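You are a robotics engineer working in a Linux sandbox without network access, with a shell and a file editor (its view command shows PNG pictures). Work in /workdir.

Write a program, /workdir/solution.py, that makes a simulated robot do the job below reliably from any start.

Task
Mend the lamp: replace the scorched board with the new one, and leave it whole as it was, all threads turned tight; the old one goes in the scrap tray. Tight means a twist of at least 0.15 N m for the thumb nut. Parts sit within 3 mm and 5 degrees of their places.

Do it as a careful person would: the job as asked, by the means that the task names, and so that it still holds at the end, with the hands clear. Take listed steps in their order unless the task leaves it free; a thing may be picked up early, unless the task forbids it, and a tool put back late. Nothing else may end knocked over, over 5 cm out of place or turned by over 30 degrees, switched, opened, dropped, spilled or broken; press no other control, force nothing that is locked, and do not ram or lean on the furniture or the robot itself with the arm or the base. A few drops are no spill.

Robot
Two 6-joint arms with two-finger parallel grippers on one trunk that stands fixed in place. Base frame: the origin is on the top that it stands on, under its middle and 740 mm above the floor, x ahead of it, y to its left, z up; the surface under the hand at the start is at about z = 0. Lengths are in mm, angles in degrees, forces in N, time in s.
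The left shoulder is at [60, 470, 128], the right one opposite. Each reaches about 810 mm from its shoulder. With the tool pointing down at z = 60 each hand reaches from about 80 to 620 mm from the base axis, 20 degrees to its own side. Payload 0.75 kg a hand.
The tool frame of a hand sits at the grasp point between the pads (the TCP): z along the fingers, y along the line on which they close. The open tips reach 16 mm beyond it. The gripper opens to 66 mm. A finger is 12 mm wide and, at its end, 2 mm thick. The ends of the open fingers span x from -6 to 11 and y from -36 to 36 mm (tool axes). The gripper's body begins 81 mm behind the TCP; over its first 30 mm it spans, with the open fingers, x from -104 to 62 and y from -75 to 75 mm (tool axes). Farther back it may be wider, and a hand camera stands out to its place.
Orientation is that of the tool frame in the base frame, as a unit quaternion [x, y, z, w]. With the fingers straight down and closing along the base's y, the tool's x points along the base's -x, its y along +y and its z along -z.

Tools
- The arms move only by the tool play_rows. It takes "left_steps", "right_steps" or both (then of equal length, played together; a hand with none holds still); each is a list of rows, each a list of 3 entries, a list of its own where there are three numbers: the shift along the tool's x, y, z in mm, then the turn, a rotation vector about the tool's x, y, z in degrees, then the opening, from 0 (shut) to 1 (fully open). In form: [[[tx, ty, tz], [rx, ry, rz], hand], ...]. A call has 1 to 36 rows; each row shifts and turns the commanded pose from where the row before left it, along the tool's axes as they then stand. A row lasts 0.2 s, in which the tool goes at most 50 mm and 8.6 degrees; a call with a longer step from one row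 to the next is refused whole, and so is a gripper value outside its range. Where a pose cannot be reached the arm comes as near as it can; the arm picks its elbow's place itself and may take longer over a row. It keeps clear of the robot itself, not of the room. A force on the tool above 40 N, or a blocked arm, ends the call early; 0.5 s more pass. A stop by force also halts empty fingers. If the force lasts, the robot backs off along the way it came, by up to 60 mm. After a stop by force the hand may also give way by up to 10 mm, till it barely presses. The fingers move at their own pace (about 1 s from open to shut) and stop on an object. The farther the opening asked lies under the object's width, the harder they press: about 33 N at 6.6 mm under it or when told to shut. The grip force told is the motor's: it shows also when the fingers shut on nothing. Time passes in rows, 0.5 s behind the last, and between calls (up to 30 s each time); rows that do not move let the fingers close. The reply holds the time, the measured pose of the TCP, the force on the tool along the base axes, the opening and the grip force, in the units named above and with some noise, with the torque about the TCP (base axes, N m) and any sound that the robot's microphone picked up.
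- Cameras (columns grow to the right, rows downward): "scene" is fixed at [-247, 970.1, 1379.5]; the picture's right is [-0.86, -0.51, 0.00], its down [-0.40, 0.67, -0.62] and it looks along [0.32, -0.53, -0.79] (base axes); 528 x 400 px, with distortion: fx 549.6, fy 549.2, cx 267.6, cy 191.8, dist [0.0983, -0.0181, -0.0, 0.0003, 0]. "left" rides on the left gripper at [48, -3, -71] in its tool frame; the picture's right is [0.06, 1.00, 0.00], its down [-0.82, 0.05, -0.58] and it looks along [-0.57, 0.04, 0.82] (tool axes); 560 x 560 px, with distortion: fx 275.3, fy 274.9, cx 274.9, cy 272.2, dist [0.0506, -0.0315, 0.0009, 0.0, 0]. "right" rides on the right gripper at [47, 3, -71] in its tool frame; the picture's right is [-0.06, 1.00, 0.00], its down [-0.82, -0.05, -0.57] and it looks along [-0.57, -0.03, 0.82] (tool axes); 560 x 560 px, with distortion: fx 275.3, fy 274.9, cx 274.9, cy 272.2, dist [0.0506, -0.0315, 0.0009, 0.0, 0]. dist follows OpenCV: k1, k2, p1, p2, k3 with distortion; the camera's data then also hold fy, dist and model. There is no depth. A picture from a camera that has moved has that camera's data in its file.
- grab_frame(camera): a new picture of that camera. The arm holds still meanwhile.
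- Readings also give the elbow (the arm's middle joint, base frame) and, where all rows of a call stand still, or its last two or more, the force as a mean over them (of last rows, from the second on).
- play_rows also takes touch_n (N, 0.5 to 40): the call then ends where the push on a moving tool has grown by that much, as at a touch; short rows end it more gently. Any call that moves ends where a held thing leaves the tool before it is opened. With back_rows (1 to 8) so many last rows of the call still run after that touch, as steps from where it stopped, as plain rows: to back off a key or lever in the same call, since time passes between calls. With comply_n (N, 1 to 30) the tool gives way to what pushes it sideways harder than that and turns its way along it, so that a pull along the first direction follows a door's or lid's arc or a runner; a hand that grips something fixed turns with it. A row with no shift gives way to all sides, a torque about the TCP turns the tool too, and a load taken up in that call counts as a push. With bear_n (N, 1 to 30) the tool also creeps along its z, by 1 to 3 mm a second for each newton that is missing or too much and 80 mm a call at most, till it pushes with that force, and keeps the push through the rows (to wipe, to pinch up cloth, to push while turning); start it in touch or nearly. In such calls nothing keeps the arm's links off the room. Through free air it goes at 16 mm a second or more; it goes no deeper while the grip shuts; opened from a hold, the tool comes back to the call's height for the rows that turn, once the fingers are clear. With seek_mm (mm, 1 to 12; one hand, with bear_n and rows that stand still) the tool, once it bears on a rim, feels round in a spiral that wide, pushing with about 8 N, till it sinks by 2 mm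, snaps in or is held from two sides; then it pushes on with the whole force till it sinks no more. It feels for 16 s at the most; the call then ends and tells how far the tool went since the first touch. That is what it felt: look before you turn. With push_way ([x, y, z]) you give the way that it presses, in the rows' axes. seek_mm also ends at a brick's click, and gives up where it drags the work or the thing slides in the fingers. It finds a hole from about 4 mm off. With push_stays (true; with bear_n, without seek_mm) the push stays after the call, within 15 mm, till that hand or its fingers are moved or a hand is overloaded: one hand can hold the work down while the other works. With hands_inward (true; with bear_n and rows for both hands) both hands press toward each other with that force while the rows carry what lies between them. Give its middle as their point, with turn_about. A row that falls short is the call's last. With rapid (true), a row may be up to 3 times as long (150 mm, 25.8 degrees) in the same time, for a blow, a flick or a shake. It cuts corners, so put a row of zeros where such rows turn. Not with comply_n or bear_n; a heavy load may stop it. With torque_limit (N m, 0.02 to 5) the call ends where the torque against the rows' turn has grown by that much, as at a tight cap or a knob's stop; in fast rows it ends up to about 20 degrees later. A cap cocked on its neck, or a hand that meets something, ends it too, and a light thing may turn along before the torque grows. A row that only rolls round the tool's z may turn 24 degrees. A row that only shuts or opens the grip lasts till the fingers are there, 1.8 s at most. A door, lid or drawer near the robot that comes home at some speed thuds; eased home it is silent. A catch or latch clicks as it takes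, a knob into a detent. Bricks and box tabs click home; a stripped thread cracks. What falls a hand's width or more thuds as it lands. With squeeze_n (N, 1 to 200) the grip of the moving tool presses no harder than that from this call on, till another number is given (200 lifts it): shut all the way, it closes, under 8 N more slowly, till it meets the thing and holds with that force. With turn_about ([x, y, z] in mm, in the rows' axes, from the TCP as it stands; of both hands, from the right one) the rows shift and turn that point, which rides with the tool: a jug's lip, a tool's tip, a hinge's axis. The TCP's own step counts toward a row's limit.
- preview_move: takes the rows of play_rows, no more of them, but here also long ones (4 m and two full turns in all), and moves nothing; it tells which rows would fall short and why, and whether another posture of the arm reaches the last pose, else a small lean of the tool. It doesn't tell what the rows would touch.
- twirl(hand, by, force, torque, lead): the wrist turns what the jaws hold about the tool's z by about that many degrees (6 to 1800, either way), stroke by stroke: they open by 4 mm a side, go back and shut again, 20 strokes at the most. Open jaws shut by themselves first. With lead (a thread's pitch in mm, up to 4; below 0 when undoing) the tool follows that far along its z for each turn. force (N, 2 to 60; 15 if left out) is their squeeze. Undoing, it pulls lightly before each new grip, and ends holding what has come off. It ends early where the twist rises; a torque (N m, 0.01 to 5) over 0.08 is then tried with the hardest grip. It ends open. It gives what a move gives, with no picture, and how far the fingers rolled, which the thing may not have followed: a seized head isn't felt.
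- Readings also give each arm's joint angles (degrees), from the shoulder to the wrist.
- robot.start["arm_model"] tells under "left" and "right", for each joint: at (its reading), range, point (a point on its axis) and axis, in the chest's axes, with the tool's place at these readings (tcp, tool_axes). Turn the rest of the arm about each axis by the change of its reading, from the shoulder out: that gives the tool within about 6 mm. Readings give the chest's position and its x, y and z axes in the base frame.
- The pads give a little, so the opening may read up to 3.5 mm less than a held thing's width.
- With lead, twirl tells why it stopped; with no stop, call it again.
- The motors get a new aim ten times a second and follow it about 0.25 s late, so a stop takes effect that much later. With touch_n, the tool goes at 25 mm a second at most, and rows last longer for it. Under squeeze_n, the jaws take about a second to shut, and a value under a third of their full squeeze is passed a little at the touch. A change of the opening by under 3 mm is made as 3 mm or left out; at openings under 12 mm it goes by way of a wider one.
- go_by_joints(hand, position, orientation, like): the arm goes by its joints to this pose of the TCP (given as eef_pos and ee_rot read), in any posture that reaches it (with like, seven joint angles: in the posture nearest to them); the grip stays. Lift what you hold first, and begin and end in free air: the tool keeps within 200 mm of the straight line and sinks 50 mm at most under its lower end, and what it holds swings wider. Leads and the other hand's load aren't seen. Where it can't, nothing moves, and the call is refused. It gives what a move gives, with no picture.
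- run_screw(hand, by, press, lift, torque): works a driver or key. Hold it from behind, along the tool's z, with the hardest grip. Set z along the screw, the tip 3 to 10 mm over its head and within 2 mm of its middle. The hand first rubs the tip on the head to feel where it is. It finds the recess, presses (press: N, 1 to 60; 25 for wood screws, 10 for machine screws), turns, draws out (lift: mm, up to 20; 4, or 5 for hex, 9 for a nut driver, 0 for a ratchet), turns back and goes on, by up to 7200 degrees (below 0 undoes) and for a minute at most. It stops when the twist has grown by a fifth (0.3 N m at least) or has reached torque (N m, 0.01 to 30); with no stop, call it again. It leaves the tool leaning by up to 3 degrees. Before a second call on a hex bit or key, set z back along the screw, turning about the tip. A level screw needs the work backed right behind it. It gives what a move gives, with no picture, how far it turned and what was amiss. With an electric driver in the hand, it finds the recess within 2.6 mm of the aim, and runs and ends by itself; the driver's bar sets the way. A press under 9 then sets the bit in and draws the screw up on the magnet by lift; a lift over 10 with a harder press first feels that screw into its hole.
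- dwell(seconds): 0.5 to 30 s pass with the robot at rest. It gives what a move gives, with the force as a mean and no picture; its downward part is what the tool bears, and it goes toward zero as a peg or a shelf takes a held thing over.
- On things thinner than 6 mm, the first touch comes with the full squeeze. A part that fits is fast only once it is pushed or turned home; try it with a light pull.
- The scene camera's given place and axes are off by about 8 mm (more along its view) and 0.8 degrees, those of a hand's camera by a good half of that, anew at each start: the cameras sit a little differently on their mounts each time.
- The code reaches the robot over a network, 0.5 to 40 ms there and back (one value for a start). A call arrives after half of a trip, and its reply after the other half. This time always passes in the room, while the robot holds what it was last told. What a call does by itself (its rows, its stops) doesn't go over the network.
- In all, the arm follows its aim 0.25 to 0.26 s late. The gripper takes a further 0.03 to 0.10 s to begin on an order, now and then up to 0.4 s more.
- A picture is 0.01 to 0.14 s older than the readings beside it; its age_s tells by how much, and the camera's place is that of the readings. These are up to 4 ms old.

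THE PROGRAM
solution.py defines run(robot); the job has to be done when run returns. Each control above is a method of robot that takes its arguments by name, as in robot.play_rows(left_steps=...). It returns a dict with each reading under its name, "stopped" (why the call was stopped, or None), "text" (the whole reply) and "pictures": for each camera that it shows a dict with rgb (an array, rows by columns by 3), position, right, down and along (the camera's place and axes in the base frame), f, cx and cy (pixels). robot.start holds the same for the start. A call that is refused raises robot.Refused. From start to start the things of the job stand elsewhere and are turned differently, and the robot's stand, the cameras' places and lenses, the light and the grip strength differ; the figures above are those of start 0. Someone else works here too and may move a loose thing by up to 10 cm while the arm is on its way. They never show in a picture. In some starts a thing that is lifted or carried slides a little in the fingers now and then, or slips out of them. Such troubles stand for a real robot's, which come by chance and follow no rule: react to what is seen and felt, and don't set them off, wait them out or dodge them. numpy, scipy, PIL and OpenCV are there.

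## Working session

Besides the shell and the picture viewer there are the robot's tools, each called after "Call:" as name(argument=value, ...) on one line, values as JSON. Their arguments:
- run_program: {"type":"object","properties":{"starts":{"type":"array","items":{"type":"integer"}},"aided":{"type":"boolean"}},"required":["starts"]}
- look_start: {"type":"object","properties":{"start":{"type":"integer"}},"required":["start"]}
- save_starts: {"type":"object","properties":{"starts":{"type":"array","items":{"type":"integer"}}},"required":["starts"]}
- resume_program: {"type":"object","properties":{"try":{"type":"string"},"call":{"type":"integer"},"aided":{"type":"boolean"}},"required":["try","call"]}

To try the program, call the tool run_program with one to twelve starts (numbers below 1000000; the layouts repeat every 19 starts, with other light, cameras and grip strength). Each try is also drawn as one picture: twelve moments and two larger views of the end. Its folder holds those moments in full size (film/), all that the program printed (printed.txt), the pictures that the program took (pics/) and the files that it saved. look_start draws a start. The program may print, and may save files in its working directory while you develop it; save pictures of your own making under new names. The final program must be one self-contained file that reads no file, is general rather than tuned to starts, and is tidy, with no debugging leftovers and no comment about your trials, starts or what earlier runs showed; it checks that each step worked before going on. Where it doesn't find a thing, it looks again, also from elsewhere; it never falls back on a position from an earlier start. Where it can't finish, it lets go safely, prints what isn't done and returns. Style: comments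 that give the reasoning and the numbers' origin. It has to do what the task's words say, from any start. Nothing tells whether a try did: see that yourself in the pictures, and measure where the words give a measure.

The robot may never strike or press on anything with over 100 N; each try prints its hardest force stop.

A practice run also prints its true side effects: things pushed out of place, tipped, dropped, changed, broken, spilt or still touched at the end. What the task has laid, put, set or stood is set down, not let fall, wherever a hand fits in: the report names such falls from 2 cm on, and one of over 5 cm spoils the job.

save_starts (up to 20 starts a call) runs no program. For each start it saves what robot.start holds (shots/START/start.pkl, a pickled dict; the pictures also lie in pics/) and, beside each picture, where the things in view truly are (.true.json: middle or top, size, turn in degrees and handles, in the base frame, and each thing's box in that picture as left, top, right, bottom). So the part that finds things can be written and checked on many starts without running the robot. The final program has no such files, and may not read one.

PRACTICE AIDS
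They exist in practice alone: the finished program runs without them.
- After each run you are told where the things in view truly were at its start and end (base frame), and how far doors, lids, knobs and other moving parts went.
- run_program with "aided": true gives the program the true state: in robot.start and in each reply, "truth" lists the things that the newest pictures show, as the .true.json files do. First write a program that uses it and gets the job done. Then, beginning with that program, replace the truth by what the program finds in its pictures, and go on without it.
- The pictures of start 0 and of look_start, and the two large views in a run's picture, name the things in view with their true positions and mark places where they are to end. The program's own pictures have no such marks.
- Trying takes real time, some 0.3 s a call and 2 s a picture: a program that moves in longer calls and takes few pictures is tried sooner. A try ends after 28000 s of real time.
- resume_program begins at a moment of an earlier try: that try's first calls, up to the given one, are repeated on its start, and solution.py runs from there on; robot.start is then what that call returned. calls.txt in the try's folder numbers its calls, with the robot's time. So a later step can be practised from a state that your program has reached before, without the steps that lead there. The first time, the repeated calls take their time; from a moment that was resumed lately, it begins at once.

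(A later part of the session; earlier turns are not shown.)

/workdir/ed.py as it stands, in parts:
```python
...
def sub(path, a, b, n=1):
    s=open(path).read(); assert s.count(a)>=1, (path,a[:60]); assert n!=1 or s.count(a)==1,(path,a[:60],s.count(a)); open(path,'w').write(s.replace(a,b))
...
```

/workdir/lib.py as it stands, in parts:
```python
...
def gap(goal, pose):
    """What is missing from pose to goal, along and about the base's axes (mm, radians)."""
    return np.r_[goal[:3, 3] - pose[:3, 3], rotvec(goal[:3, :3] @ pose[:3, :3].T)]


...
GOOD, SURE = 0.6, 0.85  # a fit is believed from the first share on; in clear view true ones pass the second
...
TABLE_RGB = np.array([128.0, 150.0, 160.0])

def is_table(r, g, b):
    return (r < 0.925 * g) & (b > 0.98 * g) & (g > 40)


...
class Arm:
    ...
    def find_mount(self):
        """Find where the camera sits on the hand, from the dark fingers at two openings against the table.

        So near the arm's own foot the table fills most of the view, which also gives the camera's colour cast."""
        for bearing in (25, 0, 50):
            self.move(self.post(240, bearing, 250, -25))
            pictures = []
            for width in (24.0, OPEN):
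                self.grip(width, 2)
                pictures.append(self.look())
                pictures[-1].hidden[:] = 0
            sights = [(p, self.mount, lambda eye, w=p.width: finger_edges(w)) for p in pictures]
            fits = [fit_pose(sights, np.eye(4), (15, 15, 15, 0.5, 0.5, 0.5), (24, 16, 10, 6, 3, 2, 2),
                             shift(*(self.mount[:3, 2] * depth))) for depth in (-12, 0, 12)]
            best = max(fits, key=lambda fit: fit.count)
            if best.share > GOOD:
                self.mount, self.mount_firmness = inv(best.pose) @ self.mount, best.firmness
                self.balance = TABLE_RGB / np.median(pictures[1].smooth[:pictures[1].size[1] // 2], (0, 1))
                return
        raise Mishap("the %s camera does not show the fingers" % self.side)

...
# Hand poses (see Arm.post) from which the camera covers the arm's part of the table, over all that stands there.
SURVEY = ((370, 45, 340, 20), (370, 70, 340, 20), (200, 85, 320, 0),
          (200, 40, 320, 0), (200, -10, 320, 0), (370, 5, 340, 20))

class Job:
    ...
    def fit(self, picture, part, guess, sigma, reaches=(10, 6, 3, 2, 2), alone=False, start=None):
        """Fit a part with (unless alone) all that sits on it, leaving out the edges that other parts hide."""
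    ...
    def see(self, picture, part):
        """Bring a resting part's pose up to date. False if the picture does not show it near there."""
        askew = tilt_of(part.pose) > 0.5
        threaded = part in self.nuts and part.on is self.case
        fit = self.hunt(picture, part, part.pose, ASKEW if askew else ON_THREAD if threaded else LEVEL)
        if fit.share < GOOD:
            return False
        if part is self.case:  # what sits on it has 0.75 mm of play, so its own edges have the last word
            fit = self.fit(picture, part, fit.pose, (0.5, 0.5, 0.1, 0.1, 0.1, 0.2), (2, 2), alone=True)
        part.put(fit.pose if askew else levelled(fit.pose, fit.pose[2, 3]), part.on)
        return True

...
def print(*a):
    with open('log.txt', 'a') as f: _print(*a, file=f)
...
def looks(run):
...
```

```bash
cd /workdir && cat dev.py full.py build.py rs.sh ed.py lg.py pk.py; ls; ls runs | tail -30
```

```text
# ======================= practice harness (never in the final program)
import pickle, os, time
np.set_printoptions(precision=2, suppress=True, linewidth=200)
_print = print
def print(*a):
    with open('log.txt', 'a') as f: _print(*a, file=f)
if __name__ == 'lib': print = _print
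D = np.array([1, 1, 1, 57.3, 57.3, 57.3])
_n = [0]
def overlay(picture, seen, edges, k=2):
    im = cv2.resize(picture.rgb[:, :, ::-1], None, fx=k, fy=k, interpolation=cv2.INTER_CUBIC)
    pts, px, nrm, w = measure_edges(picture, seen, edges(inv(seen)[:3, 3]), 2)
    if len(pts):
        u = picture.pixel(apply(seen, pts[:, :3])); g = (abs(((px - u) * nrm).sum(1)) < 1) & (w > .25)
        for a, b in zip(u, g):
            cv2.circle(im, tuple(int(v) for v in np.round(((a + .5) * k - .5) * 8)), 9, (0, 255, 0) if b else (255, 0, 255), -1, cv2.LINE_AA, 3)
    return im
class Spy:
    def __init__(s, robot):
        s._r = robot; s.start = robot.start; s.Refused = robot.Refused; s.n = 0; s.truth = robot.start.get('truth'); s.t = 0
    def __getattr__(s, name):
        f = getattr(s._r, name)
        def g(**kw):
            r = f(**kw); s.n += 1; s.t = r.get('time', s.t)
            if r.get('truth'): s.truth = r['truth']
            if r.get('stopped') or name not in ('play_rows', 'grab_frame', 'dwell', 'go_by_joints'):
                print('  [call %d %s t=%.0f]' % (s.n, name, s.t), {k: v for k, v in kw.items() if 'steps' not in k}, ' / '.join(l for l in r['text'].split('\n') if not l.startswith(('left_', 'right_', 'chest', 'time', 'left joints', 'right joints'))))
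            for l in r['text'].split('\n'):
                if 'sound' in l or 'heard' in l: print('  [call %d]' % s.n, l)
            return r
        return g
def truth(robot, *names):
    for t in robot.truth or []:
        if 'centre' in t and any(n in t['name'] for n in names): print('   truth', t['name'], t['centre'], t['yaw'], t['tilt'], t['size'] if 'scorch' in t['name'] else '')
def checkpoint(robot, name, state):
    class P(pickle.Pickler):
        def persistent_id(s, o):
            if o is robot: return 'robot'
            if isinstance(o, type) or type(o).__name__ == 'function':
                if globals().get(getattr(o, '__name__', '')) is o and getattr(o, '__module__', None) == Arm.__module__: return 'g:' + o.__name__
            return None
    with open('ck_%s.pkl' % name, 'wb') as f: P(f).dump((robot.n, state))
    print('CHECKPOINT', name, 'call', robot.n, 't', robot.t)
def restore(robot, path):
    class U(pickle.Unpickler):
        def persistent_load(s, i): return robot if i == 'robot' else globals()[i[2:]]
    robot.n, state = U(open(path, 'rb')).load()
    return state

if __name__ != 'lib':
    _look = Arm.look
    def look(self):
        p = _look(self)
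        with open('looks.pkl', 'ab') as f: pickle.dump((self.robot.n, self.side, p.pose, p.hand, p.width, p.joints, self.robot.truth), f)
        return p
    Arm.look = look
def looks(run):
    import json, glob
    out = []
    with open(run + '/looks.pkl', 'rb') as f:
        while True:
            try: out.append(pickle.load(f))
            except EOFError: break
    files = sorted(glob.glob(run + '/pics/*.png'), key=lambda n: int(os.path.basename(n).split('_')[0]))
    files = [n for n in files if not n.endswith('scene.png')][-len(out):]
    res = []
    for n, (k, side, pose, hand, width, joints, tr) in zip(files, out):
        d = json.load(open(n[:-3] + 'json')); d['rgb'] = cv2.imread(n)[:, :, ::-1].copy()
        p = Picture(d); p.pose, p.hand, p.width, p.joints, p.truth, p.n, p.file, p.side = pose, hand, width, joints, tr, k, n, side
        p.hidden = finger_mask(p, inv(hand) @ pose, width); res.append(p)
    for side in ('left', 'right'):
        mine = [p for p in res if p.side == side]
        if len(mine) > 1 and abs(mine[0].width - 24) < 4:
            for p in mine: p.balance = TABLE_RGB / np.median(mine[1].smooth[:280], (0, 1))
    return res

# ---- practice wrapper: logs fits, saves overlays of poor ones, checkpoints before each step
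_fit_pose = fit_pose; _last = [None]
def fit_pose(sights, *a, **k):
    f = _fit_pose(sights, *a, **k); _last[0] = sights[0]; return f
_fit = Job.fit; _quiet = [False]
def fit(self, picture, part, guess, sigma, *a, **k):
    t = time.process_time(); f = _fit(self, picture, part, guess, sigma, *a, **k); _n[0] += 1
    if _quiet[0]: return f
    print('    fit', _n[0], 'c%d' % self.left.robot.n, part.name, 'alone' if k.get('alone') or len(a) > 1 else '', round(f.share, 2), f.count, untwist(inv(guess) @ f.pose) * D, '%.2fs' % (time.process_time() - t))
    if f.share < 0.75 and not (k.get('alone') or len(a) > 1) and hasattr(picture, 'rgb'):
        cv2.imwrite('o%03d.jpg' % _n[0], overlay(picture, inv(picture.pose) @ f.pose, _last[0][2]))
    return f
Job.fit = fit
_hunt = Job.hunt
def hunt(self, picture, part, guess, sigma, *a):
    was = _quiet[0]; _quiet[0] = True; t = time.process_time(); f = _hunt(self, picture, part, guess, sigma, *a); _quiet[0] = was
    if was: return f
    print('    fit', _n[0], 'c%d' % self.left.robot.n, part.name, round(f.share, 2), f.count, untwist(inv(guess) @ f.pose) * D, '%.2fs' % (time.process_time() - t))
    if f.share < 0.7: cv2.imwrite('o%03d.jpg' % _n[0], overlay(picture, inv(picture.pose) @ f.pose, _last[0][2]))
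    return f
Job.hunt = hunt
_spot = Job.spot
def spot(self, picture, part, around, *a):
    _quiet[0] = True; t = time.process_time(); f = _spot(self, picture, part, around, *a); _quiet[0] = False
    if f.count: print('    spot', _n[0], 'c%d' % self.left.robot.n, part.name, round(f.share, 2), f.count, f.pose[:3, 3], round(yaw_of(f.pose), 1), round(tilt_of(f.pose), 1), '%.2fs' % (time.process_time() - t))
    return f
Job.spot = spot
_steps = Job.steps
def steps(self):
    def wrapped(i, name, step):
        def g():
            r = self.left.robot
            print('STEP', i, name, 'call', r.n, 't', round(r.t))
            if not os.path.exists('ck_%d.pkl' % i): checkpoint(r, str(i), self)
            step()
            if i == 0: cv2.imwrite('map.png', np.dstack([self.table.bare * 255, np.clip(self.table.headroom, 0, 255), (self.table.headroom == 0) * 255]).astype(np.uint8)[::-1]); print([(p.name, untwist(p.pose)[[0, 1, 5]] * [1, 1, 57.3]) for p in self.lying()])
        return name, g
    return [wrapped(i, *s) for i, s in enumerate(_steps(self))][FIRST:LAST]
Job.steps = steps
FIRST, LAST, FROM = 0, 99, None
_run = run
def run(robot):
    global Job
    robot = Spy(robot)
    if FROM:
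        job = restore(robot, '/workdir/runs/%s/ck_%d.pkl' % (FROM, FIRST))
        for arm in (job.left, job.right): arm.robot = robot
        Job.__new__ = lambda cls, *a: job; Job.__init__ = lambda s, r: None
    try: _run(robot)
    except Exception:
        import traceback; print(traceback.format_exc()); raise
    print('END call', robot.n, 't', robot.t)
import sys,glob
s=''.join(open(f).read() for f in sorted(glob.glob('/workdir/src/*.py')))
open('/workdir/lib.py','w').write(s+open('/workdir/dev.py').read())
if len(sys.argv)>1: s+=open('/workdir/dev.py').read()+'\n'+''.join(open(a).read() for a in sys.argv[1:])
else: s=''.join(l for l in s.splitlines(True) if '#DBG' not in l)
open('/workdir/solution.py','w').write(s)
compile(s,'solution.py','exec')
#!/bin/bash
# rs.sh try step : build for resuming, print the call number
echo "FIRST,LAST,FROM=$2,${3:-99},'$1'" > o.py; python3 build.py full.py o.py; grep "CHECKPOINT $2 " runs/$1/log.txt
A,B,C,Dd,E,F=['/workdir/src/'+n for n in ('a_base.py','b_vision.py','c_parts.py','d_arm.py','e_table.py','f_job.py')]
def sub(path, a, b, n=1):
    s=open(path).read(); assert s.count(a)>=1, (path,a[:60]); assert n!=1 or s.count(a)==1,(path,a[:60],s.count(a)); open(path,'w').write(s.replace(a,b))
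def between(path, a, b, text):
    s=open(path).read(); i=s.index(a); j=s.index(b,i) if b else len(s); open(path,'w').write(s[:i]+text+s[j:])
# compact log view: lg.py run [from_step]  (fits shown only when poor or moved)
import sys,re
L=open('runs/%s/log.txt'%sys.argv[1]).read().split('\n'); a=int(sys.argv[2]) if len(sys.argv)>2 else 0; b=int(sys.argv[3]) if len(sys.argv)>3 else 99
step=0; rg=[]
for l in L:
    if l.startswith('STEP'): step=int(l.split()[1])
    if not a<=step<=b or l.startswith('CHECK'): continue
    if l.startswith('    fit'):
        m=re.match(r'    fit (\d+) (c\d+) (.*?) +([\d.]+) (\d+) \[(.*)\]',l); v=[abs(float(x)) for x in m[6].split()]
        if 'alone' in l and float(m[4])<0.6: continue
        if float(m[4])>=0.72 and max(v[:3])<2.5 and max(v[3:])<2: continue
        l='  f%s %s %s %s %s [%s]'%(m[1],m[2],m[3],m[4],m[5],' '.join('%.1f'%float(x) for x in m[6].split()))
    if l.startswith('regrip'): rg.append('/'.join(l.split()[1:3])); continue
    if rg: print('regrips',' '.join(rg)); rg=[]
    if l.startswith('    spot') and step==0 and len(sys.argv)<=2: continue
    print(re.sub(' +',' ',l)[:330])
# pk.py out cols scale run:call[:x0,y0,x1,y1] ... montage of program pictures by call number (or overlay oNNN)
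from lib import *
import sys
ims=[]; cache={}
for a in sys.argv[4:]:
    t=a.split(':'); run='runs/'+t[0]
    if t[1][0]=='o': im=cv2.resize(cv2.imread('%s/%s.jpg'%(run,t[1])),None,fx=1,fy=1); k=2; lab=t[1]
    else:
        if run not in cache: cache[run]=looks(run)
        p=min(cache[run],key=lambda p:abs(p.n-int(t[1]))); im=cv2.resize(p.rgb[:,:,::-1],None,fx=2,fy=2,interpolation=cv2.INTER_CUBIC); lab='c%d'%p.n
    if len(t)>2: x0,y0,x1,y1=[2*int(v) for v in t[2].split(',')]; im=im[y0:y1,x0:x1]
    s=int(sys.argv[3]); im=cv2.resize(im,(s,s),interpolation=cv2.INTER_AREA); cv2.putText(im,t[0][4:]+' '+lab,(4,16),0,.5,(0,255,255),1); ims.append(im)
c=int(sys.argv[2])
while len(ims)%c: ims.append(ims[0]*0)
cv2.imwrite(sys.argv[1],np.vstack([np.hstack(ims[i:i+c]) for i in range(0,len(ims),c)]))
build.py
dev.py
ed.py
fit.py
fits.pkl
full.py
kin.py
lg.py
lib.py
mont.py
o.py
old
pics
pk.py
rs.sh
runs
shots
solution.py
src
start0
t1.py
t10.py
t11.py
t12.py
t13.py
t14.py
t15.py
t16.py
t17.py
t18.py
t19.py
t2.py
t20.py
t21.py
t22.py
t3.py
t4.py
t5.py
t6.py
t7.py
t8.py
t9.py
v
x1.py
x2.py
x3.py
x4.py
x5.py
x5lib.py
x6.py
x7.py
x8.py
022_start1
022_start10
022_start11
022_start12
022_start2
022_start3
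022_start4
022_start5
022_start6
022_start7
022_start8
022_start9
023_start5
024_start5
025_start5
025_start7
026_start7
027_start7
028_start1
028_start12
028_start13
028_start14
028_start15
028_start16
028_start17
028_start18
028_start2
028_start3
028_start6
028_start8
```

```bash
cd /workdir && python3 lg.py 028_start17 | cut -c1-220 | head -120
```

```text
STEP 0 find the lamp and the new board call 0 t 0
cal left 5 [ 0. -0.18 -0.21 1.49 -0.4 1.52 0.03 0.01 -0.08 0.11 -0.03 0.06 8.93 -4.73 1.71] 11.6
[('lamp case', array([300.29, 59.4 , -84.42])), ('new board', array([216.3 , 337.28, -77.66])), ('scrap tray', array([ 277.48, -219.32, 68.01]))]
STEP 1 take off the first nut call 31 t 51
slide left 0 [300.29 59.4 0. 0. 0. -84.42] [280.29 99.4 0. 0. 0. -84.42]
 f87 c37 lamp case alone 0.67 77 [0.1 0.0 0.0 -0.0 0.0 0.0]
drag [-0.54 4.32 0.95 0.66 0.24 0.41] [9.3, -19.0, -0.4]
drag [ 1.21 -0.15 0.88 -0.26 -0.02 0.46] [8.3, -16.7, -3.0]
drag [ 1.32 -0.45 0.91 -0.28 -0.03 0.46] [5.3, -9.1, -7.2]
 f89 c49 lamp case alone 0.67 76 [-0.0 0.1 0.0 0.0 0.0 0.0]
 spot 91 c52 lamp case 0.94 372 [279.2 100.5 -0.1] -84.7 0.3 0.18s
 spot 93 c54 lamp case 0.99 324 [278.98 100.24 -0.21] -84.7 0.1 0.18s
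 spot 109 c56 lamp case 0.99 324 [279.24 100.16 -0.18] -84.7 0.5 0.89s
 spot 125 c58 lamp case 0.93 252 [278.65 99.66 -1.16] -84.9 0.8 0.89s
 spot 141 c60 lamp case 0.99 433 [278.84 100.51 -0.05] -84.8 0.3 0.91s
cal left 5 [ 0. 0.19 -0.71 1.69 -0.16 1.46 0.04 -0. -0.11 -0.01 -0.01 -0. 1.83 -0.43 0.05] 12.1
regrips 55.0/20.1 54.9/19.4 55.8/19.4 56.6/19.4 57.6/19.0 58.5/19.0 59.4/19.4 60.2/19.4 60.9/19.0 60.9/19.0
 f166 c143 first nut 0.67 23 [-0.1 -0.0 -0.1 -0.0 0.1 -0.0]
lower first nut 6 [7.02 7. ] [-0.85 -0.04 -1.01 -0.08 0.08 -0.1 ]
lower first nut -1.5 [0.65 0.72] [-0.77 -0.18 -0.68 -0.11 -0.23 -0.12]
STEP 2 take off the second nut call 150 t 226
regrips 53.7/19.0 54.0/20.5 54.6/20.5 55.6/20.5 56.5/20.1 57.6/19.8 58.1/19.0 59.3/19.0 59.9/19.0
 f194 c216 second nut 0.08 5 [-0.1 1.6 0.4 -0.0 -0.0 -0.0]
Could not take off the second nut: the second nut is not between the fingers.
STEP 2 take off the second nut call 221 t 330
 f201 c225 second nut 0.15 10 [-1.3 1.0 -0.1 -0.0 -0.0 0.0]
 spot 211 c227 lamp case 0.82 285 [276.85 99.42 0.42] -85.0 0.1 0.62s
 f224 c230 second nut 0.24 9 [3.3 -1.2 -0.9 0.0 0.0 0.0]
 spot 234 c232 lamp case 0.81 284 [276.97 99.59 0.27] -84.9 0.1 0.57s
 f253 c235 second nut 0.31 11 [4.1 -0.9 -1.0 0.0 0.0 0.0]
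 spot 263 c237 lamp case 0.81 285 [277.29 99.61 0.18] -84.9 0.1 0.57s
 f276 c240 second nut 0.32 11 [4.2 -0.9 -1.0 0.0 0.0 0.0]
 spot 286 c242 lamp case 0.77 272 [277.23 99.46 0.22] -84.8 0.1 0.52s
Could not take off the second nut: the second nut is not where it should be.
STEP 2 take off the second nut call 246 t 364
 f299 c250 second nut 0.3 10 [4.1 -0.9 -0.9 0.0 0.0 0.0]
 spot 309 c252 lamp case 0.75 267 [277.1 99.44 0.3 ] -84.9 0.1 0.54s
 f322 c255 second nut 0.27 12 [4.4 -1.0 -1.2 0.0 0.0 0.0]
 spot 332 c257 lamp case 0.76 268 [277.2 99.28 0.54] -84.9 0.1 0.68s
 f345 c260 second nut 0.31 9 [3.5 -1.4 -0.7 0.0 0.0 -0.0]
 spot 355 c262 lamp case 0.76 269 [277.05 99.18 0.32] -84.9 0.1 0.55s
 f368 c265 second nut 0.28 9 [3.7 -1.7 -0.7 0.0 0.0 -0.0]
 spot 378 c267 lamp case 0.79 276 [277.19 99.5 0.1 ] -84.9 0.1 0.59s
Could not take off the second nut: the second nut is not where it should be.
STEP 2 take off the second nut call 271 t 395
 f391 c275 second nut 0.26 12 [4.4 -0.8 -1.1 0.0 0.0 0.0]
 spot 401 c277 lamp case 0.79 277 [277.41 99.56 0.3 ] -84.9 0.1 0.58s
 f414 c280 second nut 0.32 11 [4.5 -0.7 -0.9 0.0 0.0 0.0]
 spot 424 c282 lamp case 0.82 287 [277.33 99.6 0.2 ] -84.8 0.1 0.59s
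 f437 c285 second nut 0.28 10 [3.7 -1.1 -0.5 0.0 0.0 -0.0]
 spot 447 c287 lamp case 0.79 278 [277.35 99.56 0.3 ] -84.9 0.1 0.58s
 f460 c290 second nut 0.27 12 [4.6 -0.2 -1.3 0.0 0.0 0.0]
 spot 470 c292 lamp case 0.82 283 [276.97 99.27 0.3 ] -84.9 0.1 0.62s
Could not take off the second nut: the second nut is not where it should be.
STEP 2 take off the second nut call 296 t 426
 f483 c300 second nut 0.34 10 [4.2 -1.6 -1.1 0.0 0.0 0.0]
 spot 493 c302 lamp case 0.81 279 [277.04 99.48 0.31] -84.9 0.1 0.63s
 f506 c305 second nut 0.28 10 [4.4 -0.9 -1.4 0.0 0.0 0.0]
 spot 516 c307 lamp case 0.82 280 [276.91 100.06 0.25] -84.9 0.1 0.61s
 f529 c310 second nut 0.3 10 [3.5 -0.5 -1.1 -0.0 0.0 0.0]
 spot 539 c312 lamp case 0.79 278 [277.06 99.38 0.31] -84.9 0.1 0.63s
 f552 c315 second nut 0.18 11 [-2.3 0.4 0.6 -0.0 -0.0 -0.0]
 spot 562 c317 lamp case 0.82 284 [277.46 99.4 0.3 ] -84.9 0.1 0.60s
Could not take off the second nut: the second nut is not where it should be.
STEP 2 take off the second nut call 321 t 458
 f575 c325 second nut 0.3 11 [4.1 -1.1 -0.9 0.0 0.0 0.0]
 spot 585 c327 lamp case 0.77 271 [277.2 99.39 0.46] -84.9 0.1 0.59s
 f598 c330 second nut 0.26 11 [4.4 -0.8 -1.1 0.0 0.0 0.0]
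 spot 608 c332 lamp case 0.82 285 [276.92 99.38 0.3 ] -84.9 0.1 0.61s
 f621 c335 second nut 0.27 11 [4.1 -1.4 -1.0 0.0 0.0 0.0]
 spot 631 c337 lamp case 0.75 269 [277.21 99.64 0.38] -84.9 0.1 0.61s
 f644 c340 second nut 0.34 9 [4.0 -0.9 -0.8 -0.0 0.0 0.0]
 spot 654 c342 lamp case 0.81 281 [277.31 99.53 0.3 ] -84.9 0.1 0.57s
Could not take off the second nut: the second nut is not where it should be.
Not done: take off the second nut; take off the lens; take off the reflector; lay the scorched board in the scrap tray; fit the new board; put back the reflector; put back the lens; turn the first nut tight; turn the sec
END call 348 t 493.1
```

```bash
cd /workdir && for r in runs/028_* runs/022_start4 runs/022_start9 runs/022_start10 runs/022_start11; do n=$(basename $r); echo == $n; python3 lg.py $n 1 2 | grep regrips | sed -E 's#/[0-9.]+##g' | cut -c1-120;  python3 lg.py $n 9 10 | grep -E "regrips|twists" | sed -E 's#/[0-9.]+##g' | cut -c1-150 | head -6; done
```

```text
== 028_start1
regrips 54.7 54.5 55.6 56.2 57.0 58.0 58.8 59.5 60.1 60.3
regrips 55.2 55.4 56.1 57.3 57.9 58.5 59.7 60.4 61.1 61.3
regrips 60.5 59.7 59.0 57.9 57.3 56.3 55.4
regrips 55.1
twists [0.19, 0.17, 0.28] 19.4
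regrips 61.1 60.3 59.4 58.3 57.4
regrips 56.7 55.5
regrips 55.1
== 028_start12
regrips 55.2 54.8 55.9 56.6 57.6 58.4 59.3 60.3 60.7 60.8
regrips 53.5 53.6
regrips 54.7 54.9 56.2 57.1 57.9 58.7 59.5 59.6
== 028_start13
regrips 54.9 54.9 55.6 56.5 57.5 58.0 58.9 60.0 60.6 60.4
regrips 54.7 54.6 55.6 56.4 57.2 58.1 59.0 60.1 60.7 60.5
regrips 60.8 60.1 59.2 58.2 57.4 56.3 55.5
regrips 55.0
twists [0.28] 20.3
regrips 60.7 59.8 58.9 58.0 57.2 56.0 55.3
regrips 54.7
twists [0.17, 0.19, 0.08, -0.01, -0.02, 0.14, 0.24, 0.34] 19.2
== 028_start14
regrips 54.4 54.8 55.3 56.3 56.9 58.1 58.8 59.7 60.1 60.2
regrips 55.9 55.8 56.3 57.4 58.4 59.1 60.1 60.7 61.5 61.4
== 028_start15
regrips 54.6 54.5 55.2 56.1 57.1 58.0 58.8 59.9 60.4 60.5
regrips 55.0 55.0 55.9 57.0 57.3 58.5 59.4 60.2 60.8 60.9
== 028_start16
regrips 54.8 54.6 55.5 56.5 57.2 58.0 59.1 59.8 60.5 60.5
regrips 55.0 55.0 55.7 56.6 57.5 58.3 59.5 60.1 60.6 60.7
regrips 60.8 59.9 58.9 58.2 57.2 56.5 55.6
regrips 54.8
twists [0.21, 0.23, 0.16, 0.13, 0.09, 0.02, 0.04, 0.22, 0.22, 0.29] 19.2
regrips 61.0 60.0 59.2 58.0
regrips 57.5 56.4 55.6
regrips 54.9
== 028_start17
regrips 55.0 54.9 55.8 56.6 57.6 58.5 59.4 60.2 60.9 60.9
regrips 53.7 54.0 54.6 55.6 56.5 57.6 58.1 59.3 59.9
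== 028_start18
regrips 54.9 54.8 55.6 56.6 57.3 58.4 59.2 60.2 60.7 60.5
regrips 54.1 54.1 55.0 56.0 56.8 57.7 58.3 59.3 60.0 60.2
regrips 60.9 60.0 59.1 58.3 57.7 56.7 55.7 54.8
regrips 54.9
twists [0.35] 20.1
regrips 59.9 59.3 58.3 57.4 56.4 55.6 55.0
regrips 54.3
regrips 53.9
== 028_start2
regrips 55.1 54.2 55.1 56.0 56.9 57.9 58.5 59.6 60.1 60.1
regrips 54.9 54.9 55.6 56.6 57.4 58.4 59.4 60.1 60.7 60.9
regrips 61.1 60.1 59.2 58.4 57.3 56.5 55.7
regrips 55.3
twists [0.1, 0.24, 0.34] 19.0
regrips 60.6 59.8 58.9 57.8 57.2 56.3
regrips 55.3
regrips 55.2
== 028_start3
regrips 55.2 55.4 56.2 57.2 57.8 59.0 60.0 60.5 61.3 61.1
regrips 53.7 53.6 54.5 55.7 56.5 57.3 58.3 58.9 59.7 59.5
regrips 61.4 60.3 59.7 58.7 57.9 56.8 56.0
regrips 55.6
twists [0.12, 0.12, 0.0, 0.02, 0.01, 0.12, 0.32] 19.2
regrips 59.8 59.0 58.2 57.2 56.3 55.6 54.8
regrips 53.8
twists [0.21, 0.21, 0.28] 19.2
== 028_start6
regrips 54.2 54.0 54.7 55.8 56.4 57.4 58.3 59.1 59.9 59.9
regrips 55.9 56.0 56.9 57.6 58.5 59.1 60.1 61.1 61.5 61.6
regrips 60.2 59.4 58.5 57.8 56.8 55.9 54.7
regrips 54.3
regrips 54.2
twists [0.39] 19.5
regrips 61.6 60.6 59.9 59.3
regrips 58.2 57.3 56.4
== 028_start8
regrips 54.7 54.8 55.6 56.4 57.1 58.0 58.9 59.7 60.5 60.2
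regrips 57.5 57.5 58.4 59.2 60.3 61.0 61.9 62.7 63.3 63.4
regrips 60.4 59.4 58.8 58.1 57.1 56.1 55.5
regrips 54.6
twists [0.28] 20.5
regrips 63.5 62.6 61.8 61.1 60.1 59.1 58.4
regrips 57.6
twists [0.22, 0.21, 0.17, 0.08, 0.1, 0.03, -0.04, 0.09, 0.25, 0.28] 19.0
== 022_start4
regrips 55.0 54.7 55.5 56.3 57.3 58.1 58.6 59.7 60.1 60.1
regrips 55.0 55.0 55.7 56.8 57.7 58.6 59.2 60.0 61.0 60.7
regrips 60.8 59.9 59.1 58.0 57.3 56.4 55.5
regrips 55.1
twists [0.02, 0.1, 0.28] 19.2
regrips 61.1 59.9 59.2 58.2
regrips 57.4 56.6 55.7
regrips 55.1
== 022_start9
regrips 54.9 54.4 55.4 56.5 57.1 57.8 58.6 59.7 60.4 60.2
regrips 55.6 55.4 56.4 57.0 57.9 58.9 59.6 60.5 60.9 61.1
regrips 60.3 59.5 58.7 57.8 57.0 56.1 55.4
regrips 54.7
twists [0.05, 0.0, 0.06, 0.18, 0.31] 19.1
regrips 61.0 60.4 59.4 58.8 57.8 56.8 55.8
regrips 55.7
twists [0.25, 0.24, 0.14, 0.14, 0.06, 0.05, -0.05, 0.04, 0.13, 0.39] 19.0
== 022_start10
regrips 54.8 54.9 55.6 56.3 57.0 58.1 58.8 60.0 60.4 60.6
regrips 55.6 55.8 56.6 57.6 58.2 59.5 60.2 60.9 61.5
regrips 61.4
regrips 60.7 59.7 59.1 58.2 57.3 56.4 55.5
regrips 55.0
twists [0.16, 0.12, 0.07, 0.01, 0.1, 0.25, 0.38] 19.1
regrips 61.6 60.6 59.9 59.1 58.2 57.4 56.4
regrips 55.6
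twists [0.02, -0.05, 0.09, 0.23, 0.26] 19.1
== 022_start11
regrips 54.6 54.6 55.3 56.2 57.2 58.0 58.8 59.7 60.2 60.4
regrips 53.5 53.6 54.4 55.4 56.2 57.3 58.0 58.9 59.4 59.6
regrips 60.6 59.5 58.7 57.9 57.0 56.1 55.4
regrips 54.5
twists [0.26] 19.2
regrips 59.4
regrips 58.4 57.5 56.9 55.9 55.1 54.1
regrips 53.9
```

```bash
cd /workdir && python3 lg.py 028_start12 5 7 | cut -c1-200 | head -70; python3 lg.py 028_start14 3 5 | cut -c1-200 | head -40
```

```text
STEP 5 lay the scorched board in the scrap tray call 269 t 369
 f216 c276 scorched board 0.99 209 [-0.7 -2.8 -0.2 -0.0 0.1 -0.8]
 [call 288 play_rows t=390] {} stopped in row 8 (left hand): the held thing left the tool; the commanded pose is now the measured one
Could not lay the scorched board in the scrap tray: stopped in row 8 (left hand): the held thing left the tool; the commanded pose is now the measured one.
STEP 5 lay the scorched board in the scrap tray call 292 t 394
 f227 c298 scorched board 0.17 13 [0.4 -0.9 0.1 0.0 0.0 -0.9]
 spot 228 c305 scorched board 0.99 218 [244.37 88.05 -1.29] -114.3 0.0 0.14s
 [call 310 play_rows t=419] {} stops so far: 1, the hardest at 42 N / stopped in row 8 (left hand): the force on the tool passed its limit at 42 N (the readings are from after the stop); the commanded
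Could not lay the scorched board in the scrap tray: stopped in row 8 (left hand): the force on the tool passed its limit at 42 N (the readings are from after the stop); the commanded pose is now the m
STEP 5 lay the scorched board in the scrap tray call 315 t 425
 [call 322 play_rows t=433] {} stops so far: 2, the hardest at 42 N / stopped in row 7 (left hand): the force on the tool passed its limit at 42 N (the readings are from after the stop); the commanded
Could not lay the scorched board in the scrap tray: stopped in row 7 (left hand): the force on the tool passed its limit at 42 N (the readings are from after the stop); the commanded pose is now the m
STEP 5 lay the scorched board in the scrap tray call 327 t 439
 [call 338 play_rows t=453] {} stops so far: 3, the hardest at 42 N / stopped in row 7 (left hand): the force on the tool passed its limit at 40 N (the readings are from after the stop); the commanded
Could not lay the scorched board in the scrap tray: stopped in row 7 (left hand): the force on the tool passed its limit at 40 N (the readings are from after the stop); the commanded pose is now the m
STEP 5 lay the scorched board in the scrap tray call 343 t 458
 [call 355 play_rows t=473] {} stops so far: 4, the hardest at 42 N / stopped in row 7 (left hand): the force on the tool passed its limit at 40 N (the readings are from after the stop); the commanded
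Could not lay the scorched board in the scrap tray: stopped in row 7 (left hand): the force on the tool passed its limit at 40 N (the readings are from after the stop); the commanded pose is now the m
STEP 5 lay the scorched board in the scrap tray call 360 t 479
 [call 372 play_rows t=494] {} stops so far: 5, the hardest at 47 N / stopped in row 7 (left hand): the force on the tool passed its limit at 47 N (the readings are from after the stop); the commanded
Could not lay the scorched board in the scrap tray: stopped in row 7 (left hand): the force on the tool passed its limit at 47 N (the readings are from after the stop); the commanded pose is now the m
Not done: lay the scorched board in the scrap tray; fit the new board; put back the reflector; put back the lens; turn the first nut tight; turn the second nut tight; slide the lamp back to its place;
END call 379 t 505.0

STEP 3 take off the lens call 201 t 299
lower lens 6 [5.9 5.51] [-0.05 0.39 0.3 -0.11 -0.09 0.01]
lower lens -1.5 [-0.09 -0.84] [ 0.21 0.43 0.47 -0.17 -0.19 -0.05]
STEP 4 take off the reflector call 225 t 329
lower reflector 6 [6.88 6.55] [ 0.51 -0.7 -0.71 -0.11 -0.14 -0.16]
lower reflector -1.5 [0.15 0.57] [-0.1 -0.03 -0.36 0.13 -0. -0.21]
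STEP 5 lay the scorched board in the scrap tray call 250 t 358
Could not lay the scorched board in the scrap tray: no bare place for the scorched board.
STEP 5 lay the scorched board in the scrap tray call 269 t 377
Could not lay the scorched board in the scrap tray: no bare place for the scorched board.
STEP 5 lay the scorched board in the scrap tray call 273 t 380
Could not lay the scorched board in the scrap tray: no bare place for the scorched board.
STEP 5 lay the scorched board in the scrap tray call 277 t 384
Could not lay the scorched board in the scrap tray: no bare place for the scorched board.
STEP 5 lay the scorched board in the scrap tray call 281 t 387
Could not lay the scorched board in the scrap tray: no bare place for the scorched board.
STEP 5 lay the scorched board in the scrap tray call 285 t 391
Could not lay the scorched board in the scrap tray: no bare place for the scorched board.
lower scorched board 6 [6.65 6.55] [ 0.42 -0.04 -0.6 -0.05 0.11 0.17]
lower scorched board -1.5 [0.17 0.34] [ 0.35 -0.05 -0.25 0.1 0.18 0.16]
Not done: lay the scorched board in the scrap tray; fit the new board; put back the reflector; put back the lens; turn the first nut tight; turn the second nut tight; slide the lamp back to its place;
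END call 303 t 412.3
```

```bash
cd /workdir && rm -rf old/src_ctx5 && cp -r src old/src_ctx5 && cat > /tmp/e1.py <<'EOF'
from ed import *
# white balance
sub(Dd, '''                self.balance = TABLE_RGB / np.median(pictures[1].smooth[:pictures[1].size[1] // 2], (0, 1))
''', '''                self.balance = balance_of(pictures[1])
''')
sub(Dd, '''        So near the arm's own foot the table fills most of the view, which also gives the camera's colour cast."""''',
 '''        The table in that view also gives the camera's colour cast."""''')
sub(B, '''def is_table(r, g, b):''', '''def balance_of(picture):
    """The gains for a camera, from what is bluish in its picture: under any cast, only the table is."""
    colours = picture.smooth[:picture.size[1] // 2].reshape(-1, 3)
    table = colours[(colours[:, 2] > 1.1 * colours[:, 0]) & (colours[:, 1] > 60)]
    return TABLE_RGB / np.median(table, 0) if len(table) > 0.05 * len(colours) else np.ones(3)


def is_table(r, g, b):''')
sub('/workdir/dev.py', "p.balance = TABLE_RGB / np.median(mine[1].smooth[:280], (0, 1))", "p.balance = balance_of(mine[1])")
# see: dark parts
sub(F, '''        if fit.share < GOOD:
            return False
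        if part is self.case:''', '''        # In poor light fewer edges show; they will do if they lie just where they were expected.
        if fit.share < (0.4 if np.linalg.norm(gap(fit.pose, part.pose)[:3]) < 2 else GOOD):
            return False
        if part is self.case:''')
sub(F, '''SURVEY = ((370, 45, 340, 20), (370, 70, 340, 20), (200, 85, 320, 0),
          (200, 40, 320, 0), (200, -10, 320, 0), (370, 5, 340, 20))''', '''SURVEY = ((370, 45, 340, 20), (370, 70, 340, 20), (200, 85, 320, 0), (200, 45, 320, 0),
          (230, 15, 320, 0), (200, -15, 320, 0), (370, 5, 340, 20))''')
EOF
python3 /tmp/e1.py && python3 build.py full.py && cat > t23.py <<'EOF'
from lib import *
import glob
for r in sorted(glob.glob('runs/028_*')+glob.glob('runs/025_*')+glob.glob('runs/022_*')):
    L=looks(r)
    for side in ('left','right'):
        m=[p for p in L if p.side==side]
        if len(m)>1 and abs(m[0].width-24)<4:
            c=m[1].smooth[:280].reshape(-1,3); t=c[(c[:,2]>1.1*c[:,0])&(c[:,1]>60)]
            print(r[5:],side,'share %.2f'%(len(t)/len(c)),balance_of(m[1]),TABLE_RGB/np.median(c,0))
EOF
python3 t23.py
```

```text
022_start1 left share 0.54 [1.05 1.06 1.09] [1.05 1.07 1.1 ]
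022_start10 left share 0.68 [0.93 0.92 0.93] [0.94 0.93 0.94]
022_start10 right share 0.63 [1.24 1.19 1.2 ] [1.27 1.23 1.24]
022_start11 left share 0.75 [1.04 1.01 0.99] [1.06 1.02 1.01]
022_start11 right share 0.52 [1.11 1.11 1.13] [1.18 1.21 1.36]
022_start12 left share 0.74 [0.91 0.91 0.92] [0.92 0.93 0.93]
022_start12 right share 0.50 [0.94 0.92 0.9 ] [1.15 1.2  1.65]
022_start2 left share 0.52 [1.22 1.23 1.24] [1.22 1.23 1.24]
022_start3 left share 0.77 [0.99 1.01 1.06] [1.01 1.02 1.07]
022_start4 left share 0.74 [0.88 0.88 0.86] [0.89 0.89 0.87]
022_start4 right share 0.52 [0.75 0.79 0.79] [0.81 0.85 0.97]
022_start5 left share 0.74 [0.71 0.7  0.71] [0.72 0.71 0.72]
022_start6 left share 0.61 [1.01 1.01 1.02] [1.02 1.02 1.03]
022_start7 left share 0.73 [1.03 1.   1.  ] [1.04 1.01 1.01]
022_start7 right share 0.71 [1.05 1.01 0.98] [1.09 1.04 1.  ]
022_start8 left share 0.74 [1.01 1.03 1.07] [1.02 1.04 1.08]
022_start9 left share 0.75 [1.14 1.15 1.16] [1.17 1.18 1.19]
022_start9 right share 0.54 [1.05 1.03 1.03] [1.09 1.07 1.19]
025_start5 left share 0.74 [0.71 0.7  0.71] [0.72 0.7  0.72]
025_start7 left share 0.73 [1.03 1.   1.  ] [1.04 1.01 1.01]
025_start7 right share 0.71 [1.05 1.01 0.98] [1.08 1.04 1.  ]
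028_start1 left share 0.54 [1.05 1.06 1.09] [1.05 1.07 1.1 ]
028_start1 right share 0.78 [1.16 1.12 1.12] [1.18 1.14 1.13]
028_start12 left share 0.74 [0.9  0.91 0.92] [0.92 0.93 0.93]
028_start13 left share 0.81 [0.8  0.81 0.83] [0.82 0.82 0.84]
028_start13 right share 0.58 [1.05 1.   1.  ] [1.08 1.02 1.05]
028_start14 left share 0.75 [0.91 0.95 0.98] [0.93 0.97 1.  ]
028_start15 left share 0.81 [1. 1. 1.] [1.01 1.   1.01]
028_start15 right share 0.48 [1.04 1.   1.  ] [1.24 1.31 2.01]
028_start16 left share 0.71 [1.01 1.02 1.06] [1.06 1.06 1.1 ]
028_start16 right share 0.66 [0.93 0.91 0.93] [0.96 0.94 0.96]
028_start17 left share 0.78 [1.15 1.09 1.06] [1.16 1.1  1.08]
028_start18 left share 0.78 [0.9  0.9  0.91] [0.93 0.92 0.93]
028_start18 right share 0.51 [0.94 0.95 0.95] [1.14 1.17 1.19]
028_start2 left share 0.52 [1.22 1.23 1.24] [1.22 1.23 1.24]
028_start2 right share 0.75 [1.11 1.1  1.12] [1.14 1.13 1.16]
028_start3 left share 0.78 [0.99 1.01 1.06] [1.   1.02 1.07]
028_start3 right share 0.61 [0.94 0.93 0.95] [0.97 0.96 0.98]
028_start6 left share 0.61 [1.01 1.01 1.02] [1.02 1.02 1.03]
028_start6 right share 0.64 [1.16 1.17 1.19] [1.18 1.19 1.22]
028_start8 left share 0.74 [1.01 1.03 1.06] [1.02 1.05 1.08]
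028_start8 right share 0.56 [0.93 0.95 0.93] [0.98 1.   1.  ]
```

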